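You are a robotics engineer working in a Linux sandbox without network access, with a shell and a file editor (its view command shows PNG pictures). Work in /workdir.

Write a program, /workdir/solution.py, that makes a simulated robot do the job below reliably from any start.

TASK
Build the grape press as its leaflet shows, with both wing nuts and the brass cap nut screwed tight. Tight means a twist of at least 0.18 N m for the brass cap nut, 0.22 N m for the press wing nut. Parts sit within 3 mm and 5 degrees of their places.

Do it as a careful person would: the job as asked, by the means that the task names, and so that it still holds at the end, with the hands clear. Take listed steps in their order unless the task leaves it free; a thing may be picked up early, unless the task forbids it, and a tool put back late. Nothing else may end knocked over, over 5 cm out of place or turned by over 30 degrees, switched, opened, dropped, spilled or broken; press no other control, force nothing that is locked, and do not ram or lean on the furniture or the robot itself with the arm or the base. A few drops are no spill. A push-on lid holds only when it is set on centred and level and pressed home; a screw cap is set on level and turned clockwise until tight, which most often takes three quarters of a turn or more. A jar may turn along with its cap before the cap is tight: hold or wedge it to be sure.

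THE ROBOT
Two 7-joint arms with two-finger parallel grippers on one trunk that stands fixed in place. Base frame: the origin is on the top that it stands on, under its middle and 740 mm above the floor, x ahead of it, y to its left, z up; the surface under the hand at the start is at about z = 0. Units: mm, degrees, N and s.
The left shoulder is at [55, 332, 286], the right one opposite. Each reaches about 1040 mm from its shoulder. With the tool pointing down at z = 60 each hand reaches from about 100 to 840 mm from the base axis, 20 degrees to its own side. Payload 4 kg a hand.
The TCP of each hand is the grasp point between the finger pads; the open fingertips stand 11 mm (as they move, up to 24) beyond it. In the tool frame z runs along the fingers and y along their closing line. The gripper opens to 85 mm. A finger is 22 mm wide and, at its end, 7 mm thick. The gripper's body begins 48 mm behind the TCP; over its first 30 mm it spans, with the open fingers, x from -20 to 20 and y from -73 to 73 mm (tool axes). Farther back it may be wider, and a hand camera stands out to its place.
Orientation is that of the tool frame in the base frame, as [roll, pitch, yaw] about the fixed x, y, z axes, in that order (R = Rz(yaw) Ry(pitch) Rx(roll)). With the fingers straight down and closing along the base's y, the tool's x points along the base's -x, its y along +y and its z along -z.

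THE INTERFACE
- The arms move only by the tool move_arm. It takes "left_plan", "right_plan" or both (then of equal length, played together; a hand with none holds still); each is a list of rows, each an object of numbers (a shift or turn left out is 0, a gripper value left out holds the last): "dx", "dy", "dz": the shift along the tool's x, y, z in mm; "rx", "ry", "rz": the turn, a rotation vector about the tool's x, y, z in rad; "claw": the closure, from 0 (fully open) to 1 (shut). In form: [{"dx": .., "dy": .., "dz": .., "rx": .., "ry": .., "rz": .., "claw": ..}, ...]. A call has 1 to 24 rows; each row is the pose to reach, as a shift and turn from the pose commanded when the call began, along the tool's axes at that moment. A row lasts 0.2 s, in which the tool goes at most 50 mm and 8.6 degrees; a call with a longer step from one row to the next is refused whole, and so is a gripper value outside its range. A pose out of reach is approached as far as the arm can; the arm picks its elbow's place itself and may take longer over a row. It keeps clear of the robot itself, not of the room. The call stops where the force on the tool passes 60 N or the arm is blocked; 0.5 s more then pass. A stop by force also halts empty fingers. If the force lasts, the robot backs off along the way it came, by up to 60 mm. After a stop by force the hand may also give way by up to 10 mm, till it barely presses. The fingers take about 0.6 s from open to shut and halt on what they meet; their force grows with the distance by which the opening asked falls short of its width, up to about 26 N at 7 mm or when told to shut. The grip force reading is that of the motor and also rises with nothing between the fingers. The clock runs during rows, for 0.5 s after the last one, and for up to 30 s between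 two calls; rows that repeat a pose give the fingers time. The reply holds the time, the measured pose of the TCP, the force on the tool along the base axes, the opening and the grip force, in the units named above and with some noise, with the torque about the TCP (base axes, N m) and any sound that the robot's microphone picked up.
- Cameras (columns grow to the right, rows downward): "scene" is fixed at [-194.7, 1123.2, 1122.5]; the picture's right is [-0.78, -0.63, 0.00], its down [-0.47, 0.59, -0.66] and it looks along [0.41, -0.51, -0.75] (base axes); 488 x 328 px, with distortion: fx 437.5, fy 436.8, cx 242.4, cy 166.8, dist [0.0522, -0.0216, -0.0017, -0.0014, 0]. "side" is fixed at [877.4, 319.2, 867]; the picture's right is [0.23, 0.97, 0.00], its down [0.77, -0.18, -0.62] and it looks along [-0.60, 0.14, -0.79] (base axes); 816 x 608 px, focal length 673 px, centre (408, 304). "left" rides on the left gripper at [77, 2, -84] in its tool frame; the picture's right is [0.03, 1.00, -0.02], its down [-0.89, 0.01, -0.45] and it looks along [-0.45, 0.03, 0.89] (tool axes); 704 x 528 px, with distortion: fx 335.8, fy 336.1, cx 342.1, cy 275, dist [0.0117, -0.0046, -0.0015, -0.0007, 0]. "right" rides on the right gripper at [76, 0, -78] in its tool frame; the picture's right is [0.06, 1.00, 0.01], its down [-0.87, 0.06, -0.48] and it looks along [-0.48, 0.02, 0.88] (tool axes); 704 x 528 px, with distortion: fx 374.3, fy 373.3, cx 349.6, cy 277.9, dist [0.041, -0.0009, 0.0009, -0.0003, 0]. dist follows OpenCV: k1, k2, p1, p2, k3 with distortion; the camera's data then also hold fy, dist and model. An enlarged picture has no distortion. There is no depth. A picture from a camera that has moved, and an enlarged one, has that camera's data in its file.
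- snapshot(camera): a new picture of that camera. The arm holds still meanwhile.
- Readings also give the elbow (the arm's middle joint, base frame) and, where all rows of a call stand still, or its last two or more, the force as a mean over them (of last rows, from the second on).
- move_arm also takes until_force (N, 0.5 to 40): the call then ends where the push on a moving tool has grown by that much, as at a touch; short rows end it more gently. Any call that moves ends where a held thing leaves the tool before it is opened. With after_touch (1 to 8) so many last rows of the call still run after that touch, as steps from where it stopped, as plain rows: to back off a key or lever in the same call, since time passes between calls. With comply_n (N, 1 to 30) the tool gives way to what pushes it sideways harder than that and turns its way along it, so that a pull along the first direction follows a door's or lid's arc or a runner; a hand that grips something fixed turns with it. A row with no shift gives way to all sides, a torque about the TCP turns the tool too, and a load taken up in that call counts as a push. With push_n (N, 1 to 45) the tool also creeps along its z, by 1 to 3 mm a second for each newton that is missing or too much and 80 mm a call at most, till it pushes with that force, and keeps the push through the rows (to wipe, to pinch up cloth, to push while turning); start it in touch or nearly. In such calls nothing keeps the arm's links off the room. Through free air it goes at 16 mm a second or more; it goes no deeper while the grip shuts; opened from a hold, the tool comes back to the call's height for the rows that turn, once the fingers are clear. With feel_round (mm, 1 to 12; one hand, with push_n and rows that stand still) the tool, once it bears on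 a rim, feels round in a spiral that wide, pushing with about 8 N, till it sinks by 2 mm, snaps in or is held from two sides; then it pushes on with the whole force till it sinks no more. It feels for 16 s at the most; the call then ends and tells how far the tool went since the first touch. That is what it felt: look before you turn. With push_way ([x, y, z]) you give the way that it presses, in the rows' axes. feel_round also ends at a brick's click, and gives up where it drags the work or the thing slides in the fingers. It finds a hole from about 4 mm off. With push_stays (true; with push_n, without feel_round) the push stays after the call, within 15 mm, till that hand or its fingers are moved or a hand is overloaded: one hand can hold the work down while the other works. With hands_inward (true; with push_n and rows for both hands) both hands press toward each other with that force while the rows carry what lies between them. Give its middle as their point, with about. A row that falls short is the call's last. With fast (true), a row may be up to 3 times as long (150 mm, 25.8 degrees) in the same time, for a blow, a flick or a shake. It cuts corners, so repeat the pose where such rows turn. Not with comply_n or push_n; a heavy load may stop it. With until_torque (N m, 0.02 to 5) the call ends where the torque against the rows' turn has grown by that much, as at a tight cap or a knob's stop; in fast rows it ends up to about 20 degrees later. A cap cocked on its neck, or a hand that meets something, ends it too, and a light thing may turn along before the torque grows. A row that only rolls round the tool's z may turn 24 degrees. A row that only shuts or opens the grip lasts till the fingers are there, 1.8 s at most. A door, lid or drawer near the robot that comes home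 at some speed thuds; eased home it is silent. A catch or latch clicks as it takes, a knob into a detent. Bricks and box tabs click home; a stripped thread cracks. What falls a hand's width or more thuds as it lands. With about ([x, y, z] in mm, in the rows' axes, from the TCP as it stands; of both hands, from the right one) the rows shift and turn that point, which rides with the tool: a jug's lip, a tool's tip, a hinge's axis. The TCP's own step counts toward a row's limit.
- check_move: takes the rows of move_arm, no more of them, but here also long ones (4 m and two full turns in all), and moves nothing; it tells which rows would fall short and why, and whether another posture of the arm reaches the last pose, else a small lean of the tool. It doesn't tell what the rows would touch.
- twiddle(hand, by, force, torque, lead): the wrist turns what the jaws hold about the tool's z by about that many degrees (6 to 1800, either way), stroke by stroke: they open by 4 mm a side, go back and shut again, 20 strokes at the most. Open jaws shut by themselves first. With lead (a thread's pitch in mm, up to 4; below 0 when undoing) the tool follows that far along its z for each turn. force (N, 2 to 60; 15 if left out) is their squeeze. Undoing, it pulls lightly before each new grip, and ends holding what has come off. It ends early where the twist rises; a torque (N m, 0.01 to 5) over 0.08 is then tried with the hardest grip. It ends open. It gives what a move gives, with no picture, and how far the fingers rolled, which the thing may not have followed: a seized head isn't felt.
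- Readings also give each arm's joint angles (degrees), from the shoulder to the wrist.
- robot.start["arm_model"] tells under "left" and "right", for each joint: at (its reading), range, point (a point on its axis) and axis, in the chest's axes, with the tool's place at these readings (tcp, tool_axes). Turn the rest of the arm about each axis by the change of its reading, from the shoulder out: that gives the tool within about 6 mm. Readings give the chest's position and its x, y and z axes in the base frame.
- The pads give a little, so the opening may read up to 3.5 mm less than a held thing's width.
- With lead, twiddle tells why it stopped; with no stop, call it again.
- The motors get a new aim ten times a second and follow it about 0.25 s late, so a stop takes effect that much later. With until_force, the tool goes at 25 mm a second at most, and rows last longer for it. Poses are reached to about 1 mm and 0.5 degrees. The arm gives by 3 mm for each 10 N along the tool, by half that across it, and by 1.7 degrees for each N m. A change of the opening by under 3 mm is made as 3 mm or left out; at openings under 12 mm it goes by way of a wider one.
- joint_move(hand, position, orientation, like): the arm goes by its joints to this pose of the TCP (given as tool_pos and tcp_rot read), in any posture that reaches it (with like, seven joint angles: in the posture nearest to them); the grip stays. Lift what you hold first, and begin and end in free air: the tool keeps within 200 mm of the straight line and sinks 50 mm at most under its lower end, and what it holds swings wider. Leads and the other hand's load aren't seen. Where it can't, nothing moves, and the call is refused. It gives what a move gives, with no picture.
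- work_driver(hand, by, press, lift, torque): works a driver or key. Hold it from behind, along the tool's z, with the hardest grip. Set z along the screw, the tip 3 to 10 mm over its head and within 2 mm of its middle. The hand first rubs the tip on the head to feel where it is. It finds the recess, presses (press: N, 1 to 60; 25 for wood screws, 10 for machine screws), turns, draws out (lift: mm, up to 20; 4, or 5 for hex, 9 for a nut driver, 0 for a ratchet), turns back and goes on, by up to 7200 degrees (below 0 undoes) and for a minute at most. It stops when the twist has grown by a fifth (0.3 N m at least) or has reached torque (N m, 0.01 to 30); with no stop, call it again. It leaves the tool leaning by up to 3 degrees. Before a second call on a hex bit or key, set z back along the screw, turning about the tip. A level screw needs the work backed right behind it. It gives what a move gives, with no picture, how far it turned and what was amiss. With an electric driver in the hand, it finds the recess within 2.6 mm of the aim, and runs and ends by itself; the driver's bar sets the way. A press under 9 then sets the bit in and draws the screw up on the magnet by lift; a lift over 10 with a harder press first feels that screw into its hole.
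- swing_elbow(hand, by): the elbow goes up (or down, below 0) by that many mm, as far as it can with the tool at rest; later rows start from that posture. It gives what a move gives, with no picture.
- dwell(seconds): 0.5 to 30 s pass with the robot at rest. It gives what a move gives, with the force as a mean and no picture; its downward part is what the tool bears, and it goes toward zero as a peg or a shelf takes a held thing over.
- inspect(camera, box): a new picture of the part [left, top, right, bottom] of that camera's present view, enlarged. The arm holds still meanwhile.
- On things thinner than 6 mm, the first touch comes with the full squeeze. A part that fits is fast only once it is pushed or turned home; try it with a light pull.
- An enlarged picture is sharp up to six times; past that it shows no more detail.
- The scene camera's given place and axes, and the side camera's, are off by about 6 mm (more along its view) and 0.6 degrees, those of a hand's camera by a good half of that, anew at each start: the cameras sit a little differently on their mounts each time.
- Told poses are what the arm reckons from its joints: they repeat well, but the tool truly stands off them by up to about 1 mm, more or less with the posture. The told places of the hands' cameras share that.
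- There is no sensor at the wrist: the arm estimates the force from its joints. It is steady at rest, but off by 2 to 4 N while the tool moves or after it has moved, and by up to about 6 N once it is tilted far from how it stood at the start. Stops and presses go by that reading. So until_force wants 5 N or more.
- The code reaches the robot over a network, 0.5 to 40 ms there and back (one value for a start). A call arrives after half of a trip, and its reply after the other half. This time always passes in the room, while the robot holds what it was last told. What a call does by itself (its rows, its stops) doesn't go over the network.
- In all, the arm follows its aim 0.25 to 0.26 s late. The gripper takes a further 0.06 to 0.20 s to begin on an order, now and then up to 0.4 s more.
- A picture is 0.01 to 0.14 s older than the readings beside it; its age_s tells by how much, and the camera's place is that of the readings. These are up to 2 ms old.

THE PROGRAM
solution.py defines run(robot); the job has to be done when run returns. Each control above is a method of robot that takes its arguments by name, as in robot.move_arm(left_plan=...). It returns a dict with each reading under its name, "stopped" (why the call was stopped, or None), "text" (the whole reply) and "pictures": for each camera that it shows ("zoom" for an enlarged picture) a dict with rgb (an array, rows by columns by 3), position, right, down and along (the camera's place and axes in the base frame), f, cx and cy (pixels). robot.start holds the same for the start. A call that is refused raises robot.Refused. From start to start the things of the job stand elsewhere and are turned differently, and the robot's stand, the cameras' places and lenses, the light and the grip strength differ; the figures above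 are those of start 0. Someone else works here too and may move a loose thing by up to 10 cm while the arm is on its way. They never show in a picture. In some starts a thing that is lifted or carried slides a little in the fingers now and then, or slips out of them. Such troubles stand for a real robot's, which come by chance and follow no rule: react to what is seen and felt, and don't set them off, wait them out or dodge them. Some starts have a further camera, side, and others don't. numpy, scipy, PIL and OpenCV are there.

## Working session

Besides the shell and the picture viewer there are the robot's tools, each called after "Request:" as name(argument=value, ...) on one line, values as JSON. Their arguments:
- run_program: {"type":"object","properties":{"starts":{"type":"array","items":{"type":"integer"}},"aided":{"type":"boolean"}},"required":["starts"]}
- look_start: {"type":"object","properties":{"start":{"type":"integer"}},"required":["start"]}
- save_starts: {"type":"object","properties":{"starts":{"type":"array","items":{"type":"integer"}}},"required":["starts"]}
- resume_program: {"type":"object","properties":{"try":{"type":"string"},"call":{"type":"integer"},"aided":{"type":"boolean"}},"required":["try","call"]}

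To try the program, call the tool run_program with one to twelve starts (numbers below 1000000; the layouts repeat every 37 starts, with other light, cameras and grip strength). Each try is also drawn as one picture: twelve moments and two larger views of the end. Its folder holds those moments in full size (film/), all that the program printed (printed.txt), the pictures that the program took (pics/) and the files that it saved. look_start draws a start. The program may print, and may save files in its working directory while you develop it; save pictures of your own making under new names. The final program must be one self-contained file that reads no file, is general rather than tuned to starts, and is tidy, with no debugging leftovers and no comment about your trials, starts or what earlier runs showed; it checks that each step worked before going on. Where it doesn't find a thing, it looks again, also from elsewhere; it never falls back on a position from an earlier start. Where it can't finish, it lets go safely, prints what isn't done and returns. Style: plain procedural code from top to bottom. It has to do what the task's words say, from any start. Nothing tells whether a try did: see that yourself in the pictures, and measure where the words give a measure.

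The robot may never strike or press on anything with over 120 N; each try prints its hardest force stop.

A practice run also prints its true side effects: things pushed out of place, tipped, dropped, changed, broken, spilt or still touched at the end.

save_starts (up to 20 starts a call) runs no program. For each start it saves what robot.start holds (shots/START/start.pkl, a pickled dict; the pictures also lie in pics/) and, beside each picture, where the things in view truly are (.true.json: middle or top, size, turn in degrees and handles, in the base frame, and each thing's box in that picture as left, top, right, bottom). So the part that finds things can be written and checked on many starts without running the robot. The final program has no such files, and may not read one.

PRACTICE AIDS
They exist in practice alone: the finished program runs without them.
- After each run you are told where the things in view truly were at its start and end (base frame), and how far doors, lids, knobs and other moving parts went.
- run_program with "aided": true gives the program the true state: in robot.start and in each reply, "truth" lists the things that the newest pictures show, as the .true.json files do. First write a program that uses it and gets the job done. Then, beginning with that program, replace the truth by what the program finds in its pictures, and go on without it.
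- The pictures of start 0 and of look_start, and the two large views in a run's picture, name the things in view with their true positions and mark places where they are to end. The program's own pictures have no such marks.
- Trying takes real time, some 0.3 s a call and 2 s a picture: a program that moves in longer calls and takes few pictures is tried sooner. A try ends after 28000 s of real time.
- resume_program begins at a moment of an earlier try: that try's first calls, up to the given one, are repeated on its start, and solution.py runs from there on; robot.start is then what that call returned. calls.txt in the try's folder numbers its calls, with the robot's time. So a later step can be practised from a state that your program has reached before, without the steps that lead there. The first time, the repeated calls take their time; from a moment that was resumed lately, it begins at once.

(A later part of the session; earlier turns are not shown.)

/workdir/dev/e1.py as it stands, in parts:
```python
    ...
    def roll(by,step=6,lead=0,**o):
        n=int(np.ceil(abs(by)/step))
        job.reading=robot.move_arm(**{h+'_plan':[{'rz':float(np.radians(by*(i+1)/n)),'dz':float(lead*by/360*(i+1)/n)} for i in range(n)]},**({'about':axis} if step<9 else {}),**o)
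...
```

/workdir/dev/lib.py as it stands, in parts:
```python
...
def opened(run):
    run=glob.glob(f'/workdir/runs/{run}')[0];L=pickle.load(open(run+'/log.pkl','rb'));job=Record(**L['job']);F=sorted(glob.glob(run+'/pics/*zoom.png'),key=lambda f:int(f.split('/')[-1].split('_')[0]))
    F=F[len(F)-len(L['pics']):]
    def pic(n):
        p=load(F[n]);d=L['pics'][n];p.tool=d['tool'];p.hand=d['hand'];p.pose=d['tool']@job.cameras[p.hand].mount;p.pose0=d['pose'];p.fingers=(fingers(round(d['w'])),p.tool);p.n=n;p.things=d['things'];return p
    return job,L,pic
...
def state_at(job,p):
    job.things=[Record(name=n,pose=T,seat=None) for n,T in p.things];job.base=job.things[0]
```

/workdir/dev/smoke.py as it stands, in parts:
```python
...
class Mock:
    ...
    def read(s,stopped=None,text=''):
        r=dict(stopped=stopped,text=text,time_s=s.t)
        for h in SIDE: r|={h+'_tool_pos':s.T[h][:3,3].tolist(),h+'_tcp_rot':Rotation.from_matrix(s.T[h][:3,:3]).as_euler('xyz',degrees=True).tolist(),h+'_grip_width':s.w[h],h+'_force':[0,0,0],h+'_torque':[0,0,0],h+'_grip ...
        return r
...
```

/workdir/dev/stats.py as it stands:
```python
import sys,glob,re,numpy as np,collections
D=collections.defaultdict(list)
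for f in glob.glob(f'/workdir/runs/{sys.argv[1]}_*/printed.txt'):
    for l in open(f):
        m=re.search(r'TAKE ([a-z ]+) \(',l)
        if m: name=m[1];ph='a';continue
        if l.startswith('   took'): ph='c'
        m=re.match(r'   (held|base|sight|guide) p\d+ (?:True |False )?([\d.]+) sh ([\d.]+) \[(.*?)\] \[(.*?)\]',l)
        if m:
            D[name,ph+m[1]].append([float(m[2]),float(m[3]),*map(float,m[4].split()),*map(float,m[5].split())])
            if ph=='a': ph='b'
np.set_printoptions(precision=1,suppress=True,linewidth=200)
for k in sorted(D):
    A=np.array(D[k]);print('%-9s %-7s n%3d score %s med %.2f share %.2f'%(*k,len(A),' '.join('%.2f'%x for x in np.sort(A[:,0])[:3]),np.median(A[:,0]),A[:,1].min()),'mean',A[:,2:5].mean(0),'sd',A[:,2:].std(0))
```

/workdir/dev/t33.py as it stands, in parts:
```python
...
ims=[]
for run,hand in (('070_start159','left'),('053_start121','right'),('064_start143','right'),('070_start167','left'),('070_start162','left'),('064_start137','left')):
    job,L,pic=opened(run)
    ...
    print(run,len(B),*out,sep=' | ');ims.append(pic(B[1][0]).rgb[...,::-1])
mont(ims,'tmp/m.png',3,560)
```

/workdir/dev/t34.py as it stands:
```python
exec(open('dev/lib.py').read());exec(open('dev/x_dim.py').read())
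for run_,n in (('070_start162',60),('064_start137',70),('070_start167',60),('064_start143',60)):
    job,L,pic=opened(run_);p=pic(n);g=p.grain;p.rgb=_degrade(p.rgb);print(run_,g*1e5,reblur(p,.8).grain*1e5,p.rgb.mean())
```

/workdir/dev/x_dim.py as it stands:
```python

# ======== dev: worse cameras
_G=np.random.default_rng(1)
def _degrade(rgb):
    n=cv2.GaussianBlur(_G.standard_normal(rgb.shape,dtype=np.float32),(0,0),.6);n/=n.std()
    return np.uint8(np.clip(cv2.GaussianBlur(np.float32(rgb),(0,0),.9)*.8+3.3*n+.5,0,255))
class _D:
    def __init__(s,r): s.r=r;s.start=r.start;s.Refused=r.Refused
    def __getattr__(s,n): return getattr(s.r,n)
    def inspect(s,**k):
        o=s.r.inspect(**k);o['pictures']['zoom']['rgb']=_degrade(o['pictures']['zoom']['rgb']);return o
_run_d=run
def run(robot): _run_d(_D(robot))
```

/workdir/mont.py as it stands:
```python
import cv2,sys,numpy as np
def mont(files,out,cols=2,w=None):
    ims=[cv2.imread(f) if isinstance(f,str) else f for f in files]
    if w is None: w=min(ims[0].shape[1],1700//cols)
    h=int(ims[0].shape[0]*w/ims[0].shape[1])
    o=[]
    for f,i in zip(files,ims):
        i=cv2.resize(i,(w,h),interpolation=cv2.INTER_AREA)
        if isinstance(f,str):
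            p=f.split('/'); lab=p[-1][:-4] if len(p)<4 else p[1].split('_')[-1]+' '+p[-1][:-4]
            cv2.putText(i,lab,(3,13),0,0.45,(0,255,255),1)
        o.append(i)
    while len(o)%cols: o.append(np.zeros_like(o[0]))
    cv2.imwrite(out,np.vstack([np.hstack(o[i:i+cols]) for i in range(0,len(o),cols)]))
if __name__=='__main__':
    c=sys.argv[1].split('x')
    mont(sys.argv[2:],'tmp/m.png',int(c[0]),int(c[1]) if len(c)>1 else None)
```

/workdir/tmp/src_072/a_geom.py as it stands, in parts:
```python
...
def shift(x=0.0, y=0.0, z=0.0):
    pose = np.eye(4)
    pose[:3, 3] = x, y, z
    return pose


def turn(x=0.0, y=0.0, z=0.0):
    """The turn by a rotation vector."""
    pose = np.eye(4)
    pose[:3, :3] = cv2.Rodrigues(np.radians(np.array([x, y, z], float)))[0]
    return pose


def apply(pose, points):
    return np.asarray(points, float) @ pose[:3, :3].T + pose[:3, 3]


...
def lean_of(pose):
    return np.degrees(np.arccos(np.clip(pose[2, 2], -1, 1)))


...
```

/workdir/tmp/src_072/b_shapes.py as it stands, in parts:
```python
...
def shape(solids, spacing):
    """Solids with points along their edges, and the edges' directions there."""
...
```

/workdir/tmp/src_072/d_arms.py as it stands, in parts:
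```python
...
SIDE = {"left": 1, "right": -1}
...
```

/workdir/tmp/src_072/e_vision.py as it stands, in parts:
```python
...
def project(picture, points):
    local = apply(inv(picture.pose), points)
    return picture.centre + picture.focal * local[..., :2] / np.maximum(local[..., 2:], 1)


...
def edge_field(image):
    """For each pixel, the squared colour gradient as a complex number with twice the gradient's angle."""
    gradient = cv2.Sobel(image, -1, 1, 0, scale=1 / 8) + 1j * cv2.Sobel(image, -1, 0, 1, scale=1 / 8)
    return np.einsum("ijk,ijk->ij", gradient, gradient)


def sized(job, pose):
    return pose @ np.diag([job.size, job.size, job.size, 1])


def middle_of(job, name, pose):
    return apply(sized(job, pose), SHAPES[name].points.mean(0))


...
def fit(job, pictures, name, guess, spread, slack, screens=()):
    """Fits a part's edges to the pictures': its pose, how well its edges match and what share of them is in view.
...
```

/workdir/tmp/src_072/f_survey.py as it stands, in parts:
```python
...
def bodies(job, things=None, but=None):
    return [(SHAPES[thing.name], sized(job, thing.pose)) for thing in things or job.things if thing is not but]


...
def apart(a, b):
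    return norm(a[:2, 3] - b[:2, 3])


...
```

Request:
run_program(starts=[183,184,185,186,187,188,189,190])

```text
start 183: the program ran to its end; ended at 2169 s after 517 calls; force stops 0; side effects: none; picture: runs/074_start183/film.png
truly, at the start (base frame, mm): grape press base middle [356.0, 39.0, 92.0], turned -85.0 degrees; strainer disc middle [111.0, -69.0, 8.0], turned 69.0 degrees; oak stave middle [468.0, 176.0, 55.0], turned 165.0 degrees; oak stave middle [478.0, 216.0, 55.0], turned 165.0 degrees; oak stave middle [489.0, 255.0, 55.0], turned 165.0 degrees; oak stave middle [500.0, 295.0, 55.0], turned 165.0 degrees; oak stave middle [497.0, 319.0, 55.0], turned 167.0 degrees; oak stave middle [530.0, 178.0, 55.0], turned 167.0 degrees; oak stave middle [541.0, 199.0, 55.0], turned 167.0 degrees; oak stave middle [552.0, 238.0, 55.0], turned 165.0 degrees; oak stave middle [562.0, 278.0, 55.0], turned -15.0 degrees; oak stave middle [573.0, 318.0, 55.0], turned 165.0 degrees; basket hoop middle [425.0, -228.0, 12.0], turned -99.0 degrees; press crossbar middle [308.0, 306.0, 46.0], turned 166.0 degrees; spindle handle middle [503.0, -30.0, 3.0], turned 76.0 degrees; thick washer middle [200.0, -234.0, 0.0], turned 155.0 degrees
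truly, at the end (base frame, mm): grape press base middle [356.0, 39.0, 92.0], turned -85.0 degrees; strainer disc middle [111.0, -70.0, 8.0], turned 69.0 degrees; oak stave middle [468.0, 176.0, 55.0], turned 165.0 degrees; oak stave middle [478.0, 216.0, 55.0], turned 165.0 degrees; oak stave middle [489.0, 255.0, 55.0], turned 165.0 degrees; oak stave middle [500.0, 295.0, 55.0], turned 165.0 degrees; oak stave middle [497.0, 319.0, 55.0], turned 167.0 degrees; oak stave middle [530.0, 178.0, 55.0], turned 167.0 degrees; oak stave middle [541.0, 199.0, 55.0], turned 167.0 degrees; oak stave middle [552.0, 238.0, 55.0], turned 165.0 degrees; oak stave middle [562.0, 278.0, 55.0], turned -15.0 degrees; oak stave middle [573.0, 318.0, 55.0], turned 165.0 degrees; basket hoop middle [425.0, -228.0, 12.0], turned -99.0 degrees; press crossbar middle [308.0, 306.0, 46.0], turned 166.0 degrees; spindle handle middle [503.0, -30.0, 3.0], turned 76.0 degrees; thick washer middle [200.0, -234.0, 0.0], turned 155.0 degrees

start 184: the program ran to its end; ended at 414 s after 151 calls; force stops 0; side effects: none; picture: runs/074_start184/film.png
truly, at the start (base frame, mm): grape press base middle [268.0, 93.0, 87.0], turned 152.0 degrees; strainer disc middle [181.0, -163.0, 2.0], turned -99.0 degrees; oak stave middle [256.0, 362.0, 50.0], turned 91.0 degrees; oak stave middle [298.0, 363.0, 50.0], turned -92.0 degrees; oak stave middle [340.0, 364.0, 50.0], turned 91.0 degrees; oak stave middle [381.0, 364.0, 50.0], turned 91.0 degrees; oak stave middle [423.0, 365.0, 50.0], turned 91.0 degrees; oak stave middle [257.0, 297.0, 50.0], turned 91.0 degrees; oak stave middle [299.0, 297.0, 50.0], turned 91.0 degrees; oak stave middle [341.0, 298.0, 50.0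], turned 91.0 degrees; oak stave middle [382.0, 298.0, 50.0], turned 91.0 degrees; oak stave middle [424.0, 299.0, 50.0], turned 91.0 degrees; basket hoop middle [435.0, -163.0, 7.0], turned 153.0 degrees; press crossbar middle [643.0, 337.0, 40.0], turned 27.0 degrees; spindle handle middle [503.0, -14.0, -3.0], turned -175.0 degrees; thick washer middle [276.0, -121.0, -6.0], turned 119.0 degrees
truly, at the end (base frame, mm): grape press base middle [268.0, 93.0, 87.0], turned 152.0 degrees; strainer disc middle [181.0, -163.0, 2.0], turned -99.0 degrees; oak stave middle [256.0, 362.0, 50.0], turned 91.0 degrees; oak stave middle [298.0, 363.0, 50.0], turned -92.0 degrees; oak stave middle [340.0, 364.0, 50.0], turned 91.0 degrees; oak stave middle [381.0, 364.0, 50.0], turned 91.0 degrees; oak stave middle [423.0, 365.0, 50.0], turned 91.0 degrees; oak stave middle [257.0, 297.0, 50.0], turned 91.0 degrees; oak stave middle [299.0, 297.0, 50.0], turned 91.0 degrees; oak stave middle [341.0, 298.0, 50.0], turned 91.0 degrees; oak stave middle [382.0, 298.0, 50.0], turned 91.0 degrees; oak stave middle [424.0, 299.0, 50.0], turned 91.0 degrees; basket hoop middle [435.0, -163.0, 7.0], turned 153.0 degrees; press crossbar middle [643.0, 337.0, 40.0], turned 27.0 degrees; spindle handle middle [503.0, -14.0, -3.0], turned -175.0 degrees; thick washer middle [276.0, -121.0, -6.0], turned 119.0 degrees

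start 185: the program ran to its end; ended at 2065 s after 539 calls; force stops 0; side effects: none; picture: runs/074_start185/film.png
truly, at the start (base frame, mm): grape press base middle [265.0, 442.0, 90.0], turned -70.0 degrees; strainer disc middle [234.0, 197.0, 11.0], turned -69.0 degrees; oak stave middle [512.0, 784.0, 55.0], turned -38.0 degrees; oak stave middle [488.0, 754.0, 55.0], turned -38.0 degrees; oak stave middle [465.0, 723.0, 55.0], turned 143.0 degrees; oak stave middle [441.0, 692.0, 55.0], turned -38.0 degrees; oak stave middle [417.0, 662.0, 55.0], turned 140.0 degrees; oak stave middle [464.0, 822.0, 55.0], turned -38.0 degrees; oak stave middle [440.0, 791.0, 55.0], turned -38.0 degrees; oak stave middle [416.0, 761.0, 55.0], turned -41.0 degrees; oak stave middle [392.0, 730.0, 55.0], turned -38.0 degrees; oak stave middle [369.0, 699.0, 55.0], turned -38.0 degrees; basket hoop middle [396.0, 248.0, 15.0], turned 88.0 degrees; press crossbar middle [225.0, 633.0, 46.0], turned 21.0 degrees; spindle handle middle [406.0, 498.0, 6.0], turned 167.0 degrees; thick washer middle [151.0, 398.0, 3.0], turned -87.0 degrees
truly, at the end (base frame, mm): grape press base middle [265.0, 442.0, 90.0], turned -70.0 degrees; strainer disc middle [274.0, 445.0, 39.0], turned -8.0 degrees; oak stave middle [220.0, 443.0, 74.0], turned 92.0 degrees; oak stave middle [488.0, 753.0, 55.0], turned -38.0 degrees; oak stave middle [293.0, 395.0, 74.0], turned -160.0 degrees; oak stave middle [232.0, 412.0, 74.0], turned -52.0 degrees; oak stave middle [256.0, 496.0, 74.0], turned 20.0 degrees; oak stave middle [464.0, 822.0, 55.0], turned -38.0 degrees; oak stave middle [440.0, 791.0, 55.0], turned -38.0 degrees; oak stave middle [416.0, 760.0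, 55.0], turned -41.0 degrees; oak stave middle [392.0, 730.0, 55.0], turned -38.0 degrees; oak stave middle [368.0, 699.0, 55.0], turned -38.0 degrees; basket hoop middle [396.0, 248.0, 15.0], turned 88.0 degrees; press crossbar middle [225.0, 633.0, 46.0], turned 21.0 degrees; spindle handle middle [406.0, 498.0, 6.0], turned 167.0 degrees; thick washer middle [151.0, 398.0, 3.0], turned -87.0 degrees

start 186: the program ran to its end; ended at 2535 s after 681 calls; force stops 0; side effects: none; picture: runs/074_start186/film.png
truly, at the start (base frame, mm): grape press base middle [365.0, 41.0, 88.0], turned -122.0 degrees; strainer disc middle [104.0, 116.0, 7.0], turned -154.0 degrees; oak stave middle [661.0, 360.0, 53.0], turned -62.0 degrees; oak stave middle [625.0, 342.0, 53.0], turned -62.0 degrees; oak stave middle [590.0, 323.0, 53.0], turned 117.0 degrees; oak stave middle [555.0, 305.0, 53.0], turned -62.0 degrees; oak stave middle [520.0, 287.0, 53.0], turned -62.0 degrees; oak stave middle [632.0, 415.0, 53.0], turned -62.0 degrees; oak stave middle [597.0, 397.0, 53.0], turned 118.0 degrees; oak stave middle [562.0, 379.0, 53.0], turned -62.0 degrees; oak stave middle [526.0, 360.0, 53.0], turned -64.0 degrees; oak stave middle [491.0, 342.0, 53.0], turned -62.0 degrees; basket hoop middle [499.0, -228.0, 12.0], turned 96.0 degrees; press crossbar middle [302.0, 303.0, 44.0], turned -10.0 degrees; spindle handle middle [547.0, 94.0, 3.0], turned 103.0 degrees; thick washer middle [356.0, -105.0, 0.0], turned 32.0 degrees
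truly, at the end (base frame, mm): grape press base middle [365.0, 41.0, 88.0], turned -122.0 degrees; strainer disc middle [373.0, 35.0, 36.0], turned 14.0 degrees; oak stave middle [338.0, 78.0, 72.0], turned -140.0 degrees; oak stave middle [345.0, -11.0, 72.0], turned -32.0 degrees; oak stave middle [591.0, 324.0, 53.0], turned 117.0 degrees; oak stave middle [555.0, 305.0, 53.0], turned -62.0 degrees; oak stave middle [402.0, 82.0, 72.0], turned 148.0 degrees; oak stave middle [632.0, 415.0, 53.0], turned -62.0 degrees; oak stave middle [597.0, 397.0, 53.0], turned 118.0 degrees; oak stave middle [562.0, 379.0, 53.0], turned -62.0 degrees; oak stave middle [527.0, 360.0, 53.0], turned -64.0 degrees; oak stave middle [321.0, 48.0, 72.0], turned -104.0 degrees; basket hoop middle [499.0, -228.0, 12.0], turned 96.0 degrees; press crossbar middle [302.0, 303.0, 44.0], turned -10.0 degrees; spindle handle middle [547.0, 94.0, 3.0], turned 103.0 degrees; thick washer middle [356.0, -105.0, 0.0], turned 32.0 degrees

start 187: the program ran to its end; ended at 3049 s after 915 calls; force stops 0; side effects: none; picture: runs/074_start187/film.png
truly, at the start (base frame, mm): grape press base middle [308.0, 28.0, 83.0], turned -97.0 degrees; strainer disc middle [186.0, -194.0, 4.0], turned -62.0 degrees; oak stave middle [197.0, 194.0, 49.0], turned 133.0 degrees; oak stave middle [225.0, 221.0, 49.0], turned 133.0 degrees; oak stave middle [254.0, 247.0, 49.0], turned 134.0 degrees; oak stave middle [282.0, 274.0, 49.0], turned 133.0 degrees; oak stave middle [310.0, 300.0, 49.0], turned 133.0 degrees; oak stave middle [238.0, 149.0, 49.0], turned 133.0 degrees; oak stave middle [267.0, 176.0, 49.0], turned -50.0 degrees; oak stave middle [295.0, 202.0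, 49.0], turned 133.0 degrees; oak stave middle [324.0, 229.0, 49.0], turned 130.0 degrees; oak stave middle [352.0, 255.0, 49.0], turned 133.0 degrees; basket hoop middle [489.0, -187.0, 8.0], turned -92.0 degrees; press crossbar middle [525.0, 270.0, 40.0], turned -36.0 degrees; spindle handle middle [494.0, -11.0, 0.0], turned -124.0 degrees; thick washer middle [313.0, -259.0, -3.0], turned 123.0 degrees
truly, at the end (base frame, mm): grape press base middle [308.0, 28.0, 83.0], turned -97.0 degrees; strainer disc middle [318.0, 26.0, 32.0], turned 130.0 degrees; oak stave middle [196.0, 194.0, 49.0], turned 133.0 degrees; oak stave middle [292.0, 73.0, 67.0], turned -151.0 degrees; oak stave middle [269.0, 49.0, 67.0], turned -115.0 degrees; oak stave middle [312.0, -26.0, 67.0], turned 173.0 degrees; oak stave middle [310.0, 299.0, 49.0], turned 133.0 degrees; oak stave middle [237.0, 149.0, 49.0], turned 133.0 degrees; oak stave middle [265.0, 16.0, 67.0], turned 101.0 degrees; oak stave middle [294.0, 202.0, 49.0], turned 133.0 degrees; oak stave middle [324.0, 80.0, 67.0], turned 174.0 degrees; oak stave middle [281.0, -13.0, 67.0], turned 137.0 degrees; basket hoop middle [489.0, -187.0, 8.0], turned -92.0 degrees; press crossbar middle [525.0, 270.0, 40.0], turned -36.0 degrees; spindle handle middle [494.0, -11.0, 0.0], turned -124.0 degrees; thick washer middle [313.0, -259.0, -3.0], turned 123.0 degrees

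start 188: the program ran to its end; ended at 399 s after 147 calls; force stops 0; side effects: none; picture: runs/074_start188/film.png
truly, at the start (base frame, mm): grape press base middle [296.0, -35.0, 90.0], turned -96.0 degrees; strainer disc middle [530.0, -290.0, 10.0], turned -76.0 degrees; oak stave middle [447.0, 252.0, 55.0], turned -52.0 degrees; oak stave middle [479.0, 275.0, 55.0], turned -57.0 degrees; oak stave middle [511.0, 298.0, 55.0], turned 126.0 degrees; oak stave middle [558.0, 329.0, 55.0], turned 126.0 degrees; oak stave middle [575.0, 344.0, 55.0], turned 126.0 degrees; oak stave middle [483.0, 201.0, 55.0], turned 126.0 degrees; oak stave middle [515.0, 225.0, 55.0], turned 126.0 degrees; oak stave middle [547.0, 248.0, 55.0], turned 126.0 degrees; oak stave middle [579.0, 271.0, 55.0], turned 126.0 degrees; oak stave middle [611.0, 294.0, 55.0], turned 126.0 degrees; basket hoop middle [61.0, -156.0, 14.0], turned 180.0 degrees; press crossbar middle [241.0, 192.0, 46.0], turned -149.0 degrees; spindle handle middle [411.0, -166.0, 6.0], turned -142.0 degrees; thick washer middle [256.0, -437.0, 3.0], turned -169.0 degrees
truly, at the end (base frame, mm): grape press base middle [296.0, -35.0, 90.0], turned -96.0 degrees; strainer disc middle [530.0, -290.0, 10.0], turned -76.0 degrees; oak stave middle [447.0, 252.0, 55.0], turned -52.0 degrees; oak stave middle [479.0, 275.0, 55.0], turned -57.0 degrees; oak stave middle [511.0, 298.0, 55.0], turned 126.0 degrees; oak stave middle [558.0, 329.0, 55.0], turned 126.0 degrees; oak stave middle [575.0, 344.0, 55.0], turned 126.0 degrees; oak stave middle [483.0, 201.0, 55.0], turned 126.0 degrees; oak stave middle [515.0, 225.0, 55.0], turned 126.0 degrees; oak stave middle [547.0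, 248.0, 55.0], turned 126.0 degrees; oak stave middle [579.0, 271.0, 55.0], turned 126.0 degrees; oak stave middle [611.0, 294.0, 55.0], turned 126.0 degrees; basket hoop middle [61.0, -156.0, 14.0], turned 180.0 degrees; press crossbar middle [241.0, 192.0, 46.0], turned -149.0 degrees; spindle handle middle [411.0, -166.0, 6.0], turned -142.0 degrees; thick washer middle [256.0, -437.0, 3.0], turned -169.0 degrees

start 189: the program ran to its end; ended at 3050 s after 862 calls; force stops 0; side effects: none; picture: runs/074_start189/film.png
truly, at the start (base frame, mm): grape press base middle [345.0, 48.0, 102.0], turned -72.0 degrees; strainer disc middle [287.0, -111.0, 13.0], turned 69.0 degrees; oak stave middle [264.0, 299.0, 63.0], turned 98.0 degrees; oak stave middle [308.0, 305.0, 63.0], turned 98.0 degrees; oak stave middle [351.0, 311.0, 63.0], turned 98.0 degrees; oak stave middle [395.0, 318.0, 63.0], turned 98.0 degrees; oak stave middle [419.0, 308.0, 63.0], turned 97.0 degrees; oak stave middle [274.0, 231.0, 63.0], turned -83.0 degrees; oak stave middle [317.0, 237.0, 63.0], turned 98.0 degrees; oak stave middle [361.0, 243.0, 63.0], turned 98.0 degrees; oak stave middle [404.0, 249.0, 63.0], turned 97.0 degrees; oak stave middle [448.0, 255.0, 63.0], turned 98.0 degrees; basket hoop middle [490.0, -150.0, 17.0], turned -68.0 degrees; press crossbar middle [596.0, 298.0, 53.0], turned 94.0 degrees; spindle handle middle [509.0, 0.0, 7.0], turned 125.0 degrees; thick washer middle [257.0, -233.0, 4.0], turned -111.0 degrees
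truly, at the end (base frame, mm): grape press base middle [345.0, 48.0, 102.0], turned -72.0 degrees; strainer disc middle [355.0, 51.0, 44.0], turned 127.0 degrees; oak stave middle [264.0, 299.0, 63.0], turned 98.0 degrees; oak stave middle [308.0, 305.0, 63.0], turned 98.0 degrees; oak stave middle [351.0, 311.0, 63.0], turned 98.0 degrees; oak stave middle [395.0, 318.0, 63.0], turned 98.0 degrees; oak stave middle [419.0, 308.0, 63.0], turned 97.0 degrees; oak stave middle [274.0, 231.0, 63.0], turned -83.0 degrees; oak stave middle [317.0, 237.0, 63.0], turned 98.0 degrees; oak stave middle [361.0, 243.0, 63.0], turned 98.0 degrees; oak stave middle [404.0, 249.0, 63.0], turned 97.0 degrees; oak stave middle [448.0, 255.0, 63.0], turned 98.0 degrees; basket hoop middle [490.0, -150.0, 17.0], turned -68.0 degrees; press crossbar middle [596.0, 298.0, 53.0], turned 94.0 degrees; spindle handle middle [509.0, 0.0, 7.0], turned 125.0 degrees; thick washer middle [257.0, -233.0, 4.0], turned -111.0 degrees

start 190: the program ran to its end; ended at 2295 s after 595 calls; force stops 0; side effects: none; picture: runs/074_start190/film.png
truly, at the start (base frame, mm): grape press base middle [447.0, -102.0, 94.0], turned -125.0 degrees; strainer disc middle [656.0, -200.0, 9.0], turned -160.0 degrees; oak stave middle [332.0, 158.0, 57.0], turned -78.0 degrees; oak stave middle [291.0, 150.0, 57.0], turned 105.0 degrees; oak stave middle [250.0, 142.0, 57.0], turned -77.0 degrees; oak stave middle [210.0, 133.0, 57.0], turned -78.0 degrees; oak stave middle [169.0, 125.0, 57.0], turned -78.0 degrees; oak stave middle [318.0, 222.0, 57.0], turned -78.0 degrees; oak stave middle [278.0, 214.0, 57.0], turned -78.0 degrees; oak stave middle [237.0, 205.0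, 57.0], turned -78.0 degrees; oak stave middle [196.0, 197.0, 57.0], turned -78.0 degrees; oak stave middle [156.0, 189.0, 57.0], turned -78.0 degrees; basket hoop middle [663.0, 102.0, 14.0], turned 3.0 degrees; press crossbar middle [196.0, -136.0, 47.0], turned -72.0 degrees; spindle handle middle [446.0, 142.0, 4.0], turned -150.0 degrees; thick washer middle [635.0, -16.0, 1.0], turned -108.0 degrees
truly, at the end (base frame, mm): grape press base middle [447.0, -102.0, 94.0], turned -125.0 degrees; strainer disc middle [456.0, -107.0, 39.0], turned -175.0 degrees; oak stave middle [488.0, -61.0, 76.0], turned 145.0 degrees; oak stave middle [422.0, -156.0, 76.0], turned -35.0 degrees; oak stave middle [250.0, 141.0, 57.0], turned -77.0 degrees; oak stave middle [209.0, 133.0, 57.0], turned -78.0 degrees; oak stave middle [169.0, 125.0, 57.0], turned -78.0 degrees; oak stave middle [318.0, 222.0, 57.0], turned -78.0 degrees; oak stave middle [277.0, 214.0, 57.0], turned -78.0 degrees; oak stave middle [237.0, 205.0, 57.0], turned -78.0 degrees; oak stave middle [196.0, 197.0, 57.0], turned -78.0 degrees; oak stave middle [156.0, 189.0, 57.0], turned -78.0 degrees; basket hoop middle [663.0, 102.0, 14.0], turned 3.0 degrees; press crossbar middle [196.0, -136.0, 47.0], turned -72.0 degrees; spindle handle middle [446.0, 142.0, 4.0], turned -150.0 degrees; thick washer middle [635.0, -16.0, 1.0], turned -108.0 degrees
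```

```bash
cd /workdir; grep -H "Not done\|CRASH" runs/074_*/printed.txt | cut -c1-100; python3 dev/stats.py 074 | cut -c1-70; python3 dev/stats.py 070 | cut -c1-70
```

```text
runs/074_start183/printed.txt:Not done, as the base is lost. Still to be fitted: crossbar, hoop, str
runs/074_start184/printed.txt:Not done, as not found: cap nut. Still to be fitted: crossbar, hoop, s
runs/074_start185/printed.txt:Not done, as the stave is lost. Still to be fitted: crossbar, hoop, ha
runs/074_start186/printed.txt:Not done, as the stave is lost. Still to be fitted: crossbar, hoop, ha
runs/074_start187/printed.txt:Not done, as the stave could not be fitted. Still to be fitted: crossb
runs/074_start188/printed.txt:Not done, as not found: cap nut. Still to be fitted: crossbar, hoop, s
runs/074_start189/printed.txt:Not done, as the stave could not be fitted. Still to be fitted: crossb
runs/074_start190/printed.txt:Not done, as the stave is lost. Still to be fitted: crossbar, hoop, ha
stave     asight  n 54 score 0.19 0.20 0.22 med 0.38 share 0.75 mean [
stave     bguide  n 17 score 0.23 0.31 0.34 med 0.43 share 0.70 mean [
stave     cbase   n 17 score 0.37 0.40 0.40 med 0.43 share 0.53 mean [
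stave     cheld   n 18 score 0.24 0.24 0.25 med 0.39 share 0.79 mean [
stave     csight  n 17 score 0.29 0.33 0.34 med 0.43 share 0.73 mean [
strainer  asight  n  8 score 0.49 0.53 0.54 med 0.55 share 1.00 mean [
strainer  bguide  n  7 score 0.48 0.49 0.49 med 0.50 share 0.86 mean [
strainer  cbase   n  7 score 0.20 0.25 0.35 med 0.38 share 0.53 mean [
strainer  cheld   n  5 score 0.37 0.42 0.42 med 0.42 share 0.84 mean [
strainer  csight  n  6 score 0.49 0.51 0.52 med 0.52 share 0.83 mean [
cap nut   aguide  n 18 score 0.16 0.20 0.33 med 0.40 share 1.00 mean [
cap nut   asight  n  1 score 0.06 med 0.06 share 1.00 mean [-6.2  7.1 
cap nut   bguide  n 18 score 0.04 0.63 0.64 med 0.74 share 1.00 mean [
cap nut   bsight  n 18 score 0.65 0.71 0.73 med 0.80 share 1.00 mean [
cap nut   cbase   n 11 score 0.40 0.42 0.45 med 0.48 share 0.45 mean [
cap nut   cguide  n  5 score 0.33 0.38 0.38 med 0.38 share 1.00 mean [
cap nut   cheld   n 11 score 0.50 0.52 0.55 med 0.60 share 0.85 mean [
cap nut   csight  n 17 score 0.04 0.73 0.73 med 0.78 share 0.87 mean [
crossbar  asight  n 14 score 0.05 0.50 0.50 med 0.57 share 0.89 mean [
crossbar  bguide  n 13 score 0.04 0.32 0.35 med 0.44 share 0.62 mean [
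crossbar  cbase   n 11 score 0.50 0.52 0.54 med 0.57 share 0.08 mean [
crossbar  cheld   n 11 score 0.36 0.40 0.41 med 0.43 share 0.61 mean [
crossbar  csight  n 12 score 0.44 0.46 0.48 med 0.53 share 0.87 mean [
handle    asight  n 13 score 0.01 0.46 0.50 med 0.52 share 1.00 mean [
handle    bguide  n 12 score 0.01 0.32 0.39 med 0.50 share 0.93 mean [
handle    cbase   n 11 score 0.51 0.62 0.64 med 0.79 share 0.26 mean [
handle    cheld   n 11 score 0.34 0.37 0.39 med 0.49 share 0.89 mean [
handle    csight  n 11 score 0.49 0.51 0.51 med 0.52 share 0.95 mean [
hoop      asight  n 14 score 0.01 0.29 0.57 med 0.69 share 0.98 mean [
hoop      bguide  n 13 score 0.02 0.35 0.63 med 0.66 share 0.62 mean [
hoop      cbase   n 11 score 0.46 0.47 0.49 med 0.50 share 0.32 mean [
hoop      cheld   n 11 score 0.54 0.58 0.58 med 0.62 share 0.58 mean [
hoop      csight  n 12 score 0.02 0.60 0.61 med 0.63 share 0.96 mean [
stave     asight  n122 score 0.28 0.38 0.38 med 0.61 share 0.51 mean [
stave     bguide  n121 score 0.26 0.35 0.36 med 0.57 share 0.40 mean [
stave     cbase   n119 score 0.41 0.42 0.42 med 0.53 share 0.43 mean [
stave     cheld   n119 score 0.13 0.31 0.33 med 0.54 share 0.74 mean [
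stave     csight  n120 score 0.38 0.39 0.42 med 0.66 share 0.69 mean [
strainer  asight  n 13 score 0.59 0.60 0.61 med 0.69 share 1.00 mean [
strainer  bguide  n 13 score 0.51 0.59 0.60 med 0.64 share 0.85 mean [
strainer  cbase   n 12 score 0.40 0.48 0.49 med 0.52 share 0.52 mean [
strainer  cheld   n 12 score 0.49 0.50 0.51 med 0.58 share 0.81 mean [
strainer  csight  n 13 score 0.58 0.59 0.62 med 0.65 share 0.72 mean [
washer    asight  n 22 score 0.72 0.73 0.74 med 0.81 share 1.00 mean [
washer    bguide  n 22 score 0.65 0.66 0.70 med 0.79 share 1.00 mean [
washer    cbase   n 22 score 0.33 0.37 0.37 med 0.46 share 0.05 mean [
washer    cheld   n 22 score 0.48 0.50 0.54 med 0.68 share 0.80 mean [
washer    csight  n 22 score 0.62 0.71 0.73 med 0.80 share 0.66 mean [
wing nut  asight  n 30 score 0.61 0.64 0.66 med 0.74 share 1.00 mean [
wing nut  bguide  n 29 score 0.56 0.66 0.66 med 0.70 share 1.00 mean [
wing nut  cbase   n 22 score 0.51 0.51 0.56 med 0.69 share 0.76 mean [
wing nut  cheld   n 22 score 0.58 0.58 0.61 med 0.68 share 0.90 mean [
wing nut  csight  n 29 score 0.52 0.65 0.67 med 0.74 share 0.85 mean [
```

```bash
cd /workdir && cat > dev/t35.py <<'E'
exec(open('dev/lib.py').read());exec(open('dev/x_dim.py').read())
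ims=[]
for run_,hand,deg in (('070_start159','left',0),('064_start143','right',0),('053_start120','left',0),('064_start138','right',0),('070_start162','left',0),('070_start162','left',1)):
    job,L,pic=opened(run_)
    B={}
    for f in L['fits']:
        if f[1]=='stave' and L['pics'][f[0]]['hand']==hand and f[0]>50 and L['pics'][f[0]]['w']>80 and (f[0] not in B or f[4]>B[f[0]][4]): B[f[0]]=f
    f=[f for f in B.values() if f[4]>.25 and lean_of(f[3])<10][1];p=pic(f[0])
    if deg: p.rgb=_degrade(p.rgb)
    x=np.float32(p.rgb);lo=cv2.GaussianBlur(x,(0,0),3);r=x-lo
    flat=cv2.dilate(abs(edge_field(cv2.GaussianBlur(x,(0,0),2))),np.ones((9,9)))<2
    ac=[np.mean((r*np.roll(r,k,1))[flat])/np.mean(r[flat]**2) for k in(1,2,3)]
    lv=[(a,r[flat[...,None]&(lo>a)&(lo<a*1.6)].std()) for a in(15,30,60,100)]
    print(run_,deg,p.rgb.shape,'sd',r[flat].std(0),'corr',np.corrcoef(r[flat].T)[0,1:],'auto',np.round(ac,2),*['%d:%.1f'%l for l in lv])
    u,v=project(p,apply(sized(job,f[3]),(0,0,90))).astype(int);ims.append(cv2.resize(np.clip(p.rgb[v-70:v+70,u-90:u+90,::-1]*2.,0,255).astype(np.uint8),None,fx=3,fy=3,interpolation=0))
mont(ims,'tmp/m.png',3,540)
E
python3 dev/t35.py 2>/dev/null
```

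```text
070_start159 0 (525, 704, 3) sd [2.29 2.27 2.24] corr [0.8 0.8] auto [ 0.4   0.   -0.05] 15:2.2 30:2.2 60:2.3 100:2.4
064_start143 0 (525, 704, 3) sd [2.51 2.5  2.49] corr [0.8 0.8] auto [ 0.39 -0.01 -0.06] 15:2.5 30:2.5 60:2.8 100:3.2
053_start120 0 (525, 704, 3) sd [2.44 2.42 2.41] corr [0.8 0.8] auto [ 0.39 -0.01 -0.06] 15:2.4 30:2.4 60:2.5 100:2.5
064_start138 0 (525, 704, 3) sd [2.48 2.46 2.44] corr [0.8 0.8] auto [ 0.39 -0.01 -0.06] 15:2.4 30:2.4 60:2.5 100:2.6
070_start162 0 (525, 704, 3) sd [1.72 1.66 1.62] corr [0.81 0.8 ] auto [ 0.42  0.04 -0.04] 15:1.5 30:1.5 60:1.6 100:1.8
070_start162 1 (525, 704, 3) sd [3.2  3.19 3.2 ] corr [0.03 0.03] auto [ 0.4  -0.01 -0.06] 15:3.2 30:3.2 60:3.2 100:3.2
```

View /workdir/tmp/m.png

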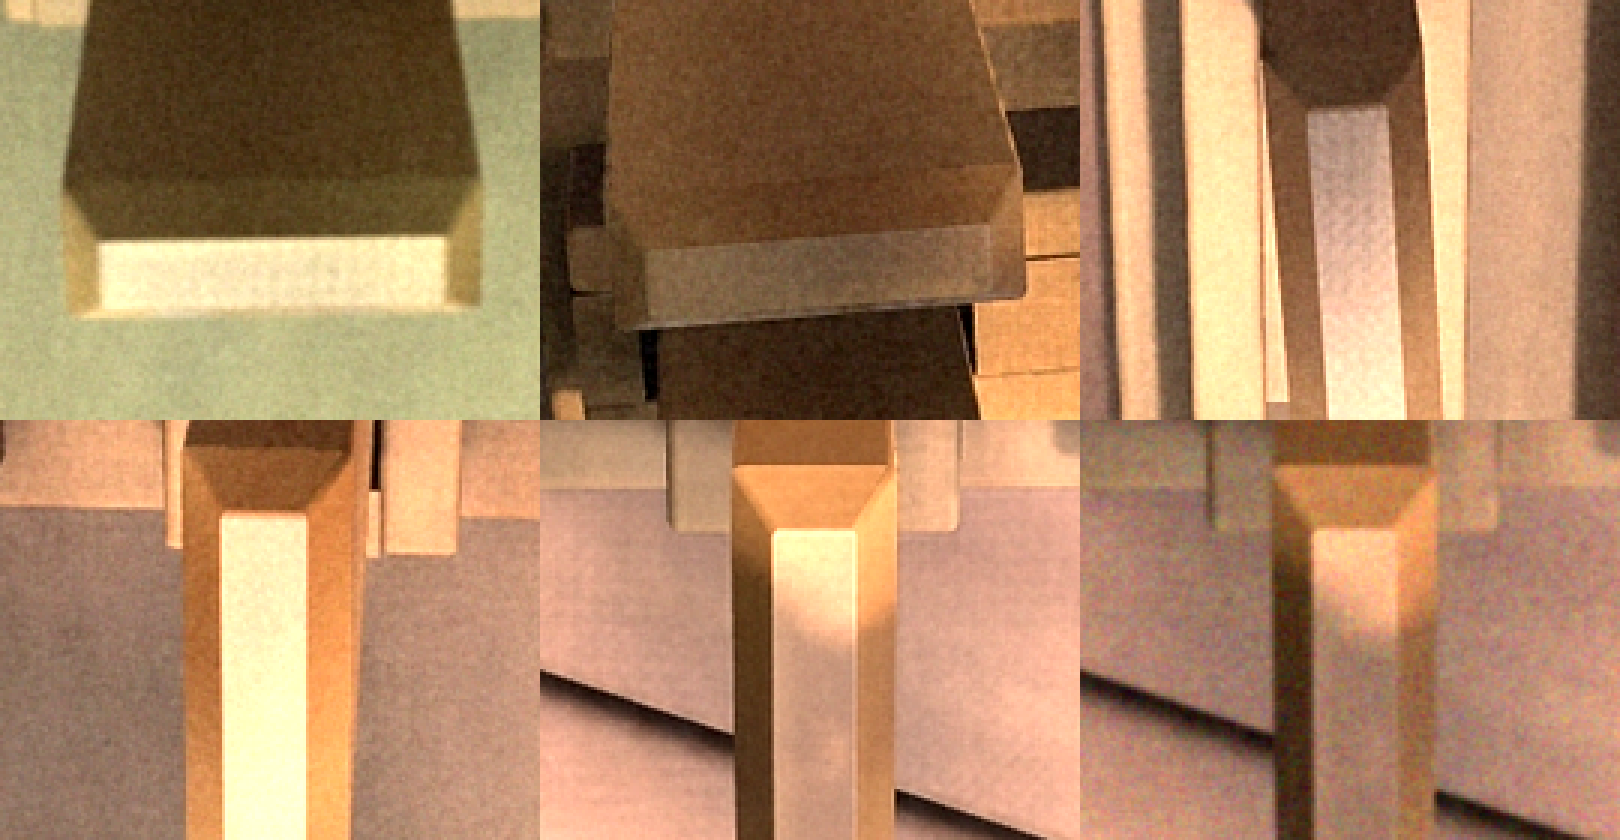

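```bash
cd /workdir; cat > dev/t36.py <<'E'
exec(open('dev/lib.py').read())
R=[]
for run_ in sorted(glob.glob('runs/053_*')+glob.glob('runs/054_*')+glob.glob('runs/064_*')+glob.glob('runs/070_*')):
    job,L,pic=opened(run_[5:])
    S={}
    for f in L['fits']:
        if f[1]=='base' and f[0]<40 and tuple(f[7])==(15,15,15,1,1,3): S[f[0]]=max(S.get(f[0],0),f[4])
    for hand in SIDE:
        N=[n for n in S if L['pics'][n]['hand']==hand]
        if len(N)<3: continue
        o=[]
        for n in N[::3]:
            p=pic(n);g=np.float32(p.rgb[...,1]);G=lambda s:np.hypot(*[cv2.Sobel(cv2.GaussianBlur(g,(0,0),s),-1,a,1-a) for a in(0,1)])
            a,b=G(.5),G(2.06);m=(b>np.percentile(b,98));r=np.percentile((a/b)[m],85)
            nz=np.median(abs(g-cv2.GaussianBlur(g,(0,0),1)))*1.48/.68
            o.append((np.sqrt(max(0,4/(r*r-1)-.25)),nz,p.rgb.mean(),p.grain*1e5,np.percentile(p.edges[...,2],95)/p.grain))
        R.append((*np.median(o,0),np.median([S[n] for n in N]),run_[-3:],hand))
A=np.array([r[:6] for r in R]);print('blur noise mean grain snr basescore');print(np.percentile(A,[0,5,25,50,75,95,100],axis=0));print(np.corrcoef(np.log(A+.01).T)[-1],np.corrcoef(A[:,0],A[:,1])[0,1])
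for k,rev in((0,1),(4,0),(5,0),(1,0)):
    for r in sorted(R,key=lambda r:r[k],reverse=rev)[:4]: print(np.array(r[:6]),*r[6:])
    print()
E
python3 dev/t36.py 2>/dev/null
```

```text
blur noise mean grain snr basescore
[[  0.49   1.    57.42  48.87  24.98   0.44]
 [  0.57   1.19  69.38  66.85  37.41   0.48]
 [  0.63   1.43  80.    87.13  62.59   0.53]
 [  0.72   1.78  88.57 112.13  84.63   0.55]
 [  0.86   2.32  97.6  147.67 102.11   0.58]
 [  1.06   3.07 106.58 203.57 146.46   0.59]
 [  1.17   3.29 114.72 273.7  181.91   0.61]]
[-0.84 -0.05  0.18 -0.23  0.45  1.  ] -0.2029443920915648
[  1.17   1.27 100.36  78.61 101.24   0.48] 116 right
[  1.16   1.03  57.42 138.1   31.79   0.49] 120 right
[ 1.1   1.32 93.3  92.39 82.95  0.48] 146 right
[  1.1    2.02  83.25 126.16  73.18   0.51] 166 right

[  0.88   2.58  82.41 212.88  24.98   0.51] 161 right
[  0.73   2.5   76.14 190.72  29.05   0.55] 144 right
[  1.16   1.03  57.42 138.1   31.79   0.49] 120 right
[  0.61   2.03  68.72 189.36  36.78   0.55] 111 right

[  1.08   2.72  80.47 156.22  45.43   0.44] 159 left
[  0.99   1.6   73.09 148.47  55.4    0.46] 121 right
[ 1.05  1.67 83.92 98.66 78.24  0.47] 114 right
[  1.17   1.27 100.36  78.61 101.24   0.48] 116 right

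[  0.99   1.    77.54  67.29 120.37   0.54] 115 right
[  1.16   1.03  57.42 138.1   31.79   0.49] 120 right
[  0.86   1.06  87.77  60.98 144.86   0.54] 112 right
[  0.71   1.18  84.65  65.54 181.91   0.56] 122 left
```

```bash
cd /workdir && cat > dev/t37.py <<'E'
exec(open('dev/lib.py').read())
import collections
G=np.random.default_rng(0)
def noise(shape,sd):
    n=cv2.GaussianBlur(np.float32(G.standard_normal(shape)*.447+G.standard_normal((*shape[:2],1))*.894),(0,0),.6);return n/n.std()*sd
def worst(rgb,frames=1): return np.mean([np.clip(np.round(cv2.GaussianBlur(np.float32(rgb),(0,0),.9)*.7+noise(rgb.shape,2.6)),0,255) for _ in range(frames)],0)
def made(p,rgb,s=.8,floor=2e-5,mix=None):
    q=Record(**vars(p));q.image=cv2.GaussianBlur(np.log(np.float32(rgb)+20),(0,0),s)
    im=q.image if mix is None else q.image-mix*q.image.mean(2,keepdims=True)
    F=edge_field(im);q.edges=np.dstack([F.real,F.imag,abs(F)]);q.grain=4*np.median(abs(F))+floor;return q
u8=lambda x:np.uint8(x+.5)
M={'base':lambda p,x:made(p,x),'s1.1':lambda p,x:made(p,x,1.1),'chroma.5':lambda p,x:made(p,x,mix=.5,floor=1e-5),'chr.5 s1':lambda p,x:made(p,x,1,mix=.5,floor=1e-5),
   'bil':lambda p,x:made(p,cv2.bilateralFilter(np.float32(x),7,12,2.5)),
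   'nlm':lambda p,x:made(p,cv2.fastNlMeansDenoising(u8(x),None,3,5,11),floor=15e-5)}
for run_,hand,deg in (('070_start159','left',0),('064_start143','right',0),('053_start122','left',0),('053_start122','left',1)):
    job,L,pic=opened(run_);B={}
    for f in L['fits']:
        if L['pics'][f[0]]['hand']==hand and f[0]>50 and f[1] in('stave','base') and L['pics'][f[0]]['w']>(80 if f[1]=='stave' else 0) and (f[0] not in B or f[4]>B[f[0]][4]): B[f[0]]=f
    B=[f for f in B.values() if f[4]>.25 and lean_of(f[3])<10];B=[f for f in B if f[1]=='stave'][:8]+[f for f in B if f[1]=='base'][:2]
    R=collections.defaultdict(list)
    for f in B:
        p=pic(f[0]);state_at(job,p);x=worst(p.rgb) if deg else p.rgb
        scr=bodies(job,[t for t in job.things if not(t.name==f[1] and apart(t.pose,f[3])<10)])
        Q={k:m(p,x) for k,m in M.items()}
        if deg: Q['avg4']=made(p,worst(p.rgb,4))
        for k,q in Q.items():
            t=fit(job,[q],f[1],f[3],f[7],1,scr)
            R[k,f[1]].append((t.score,max(fit(job,[q],f[1],f[3]@shift(x,y)@turn(z=a),f[7],2,scr).score for x,y,a in((0,18,0),(0,-18,0),(20,10,30),(0,8,0),(0,-8,0))),norm(middle_of(job,f[1],t.pose)-middle_of(job,f[1],f[3]))))
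    print(run_,deg)
    for k in Q: print('  %-9s'%k,*['%s T %.2f/%.2f F %.2f/%.2f e %.2f |'%(n,A[:,0].min(),A[:,0].mean(),A[:,1].mean(),A[:,1].max(),A[:,2].mean()) for n in('stave','base') if len(A:=np.array(R[k,n]))])
E
time python3 dev/t37.py
```

```text
070_start159 0
  base      stave T 0.38/0.46 F 0.15/0.20 e 0.25 | base T 0.41/0.43 F 0.35/0.45 e 0.05 |
  s1.1      stave T 0.40/0.48 F 0.15/0.20 e 0.25 | base T 0.40/0.42 F 0.33/0.40 e 0.08 |
  chroma.5  stave T 0.40/0.46 F 0.14/0.17 e 0.23 | base T 0.42/0.45 F 0.37/0.47 e 0.06 |
  chr.5 s1  stave T 0.43/0.48 F 0.15/0.21 e 0.23 | base T 0.41/0.44 F 0.36/0.46 e 0.09 |
  bil       stave T 0.48/0.54 F 0.16/0.21 e 0.25 | base T 0.43/0.46 F 0.35/0.43 e 0.03 |
  nlm       stave T 0.52/0.58 F 0.17/0.23 e 0.25 | base T 0.43/0.46 F 0.37/0.46 e 0.04 |
064_start143 0
  base      stave T 0.41/0.58 F 0.19/0.23 e 0.37 | base T 0.50/0.50 F 0.41/0.50 e 0.10 |
  s1.1      stave T 0.39/0.57 F 0.19/0.25 e 0.37 | base T 0.48/0.48 F 0.40/0.48 e 0.12 |
  chroma.5  stave T 0.40/0.57 F 0.18/0.23 e 0.38 | base T 0.52/0.52 F 0.42/0.52 e 0.13 |
  chr.5 s1  stave T 0.40/0.57 F 0.18/0.24 e 0.37 | base T 0.50/0.50 F 0.41/0.51 e 0.14 |
  bil       stave T 0.45/0.62 F 0.21/0.27 e 0.38 | base T 0.52/0.52 F 0.43/0.53 e 0.12 |
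  nlm       stave T 0.49/0.65 F 0.22/0.28 e 0.37 | base T 0.53/0.54 F 0.44/0.54 e 0.11 |
053_start122 0
  base      stave T 0.56/0.59 F 0.17/0.24 e 0.13 | base T 0.56/0.57 F 0.43/0.56 e 0.07 |
  s1.1      stave T 0.54/0.58 F 0.17/0.23 e 0.14 | base T 0.53/0.54 F 0.42/0.52 e 0.08 |
  chroma.5  stave T 0.56/0.63 F 0.17/0.24 e 0.16 | base T 0.58/0.58 F 0.45/0.58 e 0.12 |
  chr.5 s1  stave T 0.55/0.63 F 0.17/0.24 e 0.17 | base T 0.56/0.57 F 0.44/0.56 e 0.13 |
  bil       stave T 0.57/0.61 F 0.17/0.24 e 0.14 | base T 0.57/0.57 F 0.44/0.56 e 0.08 |
  nlm       stave T 0.55/0.59 F 0.17/0.23 e 0.12 | base T 0.56/0.57 F 0.44/0.56 e 0.07 |
053_start122 1
  base      stave T 0.22/0.28 F 0.12/0.16 e 0.14 | base T 0.38/0.39 F 0.23/0.23 e 0.07 |
  s1.1      stave T 0.22/0.32 F 0.12/0.17 e 0.20 | base T 0.39/0.40 F 0.23/0.23 e 0.09 |
  chroma.5  stave T 0.23/0.29 F 0.11/0.17 e 0.16 | base T 0.41/0.42 F 0.23/0.23 e 0.12 |
  chr.5 s1  stave T 0.27/0.32 F 0.11/0.18 e 0.21 | base T 0.42/0.43 F 0.23/0.24 e 0.13 |
  bil       stave T 0.32/0.38 F 0.13/0.20 e 0.16 | base T 0.43/0.44 F 0.25/0.26 e 0.07 |
  nlm       stave T 0.43/0.46 F 0.14/0.20 e 0.20 | base T 0.47/0.47 F 0.35/0.43 e 0.07 |
  avg4      stave T 0.37/0.42 F 0.14/0.20 e 0.15 | base T 0.46/0.47 F 0.26/0.27 e 0.07 |
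real	0m46.489s
user	0m48.598s
sys	0m0.283s
```

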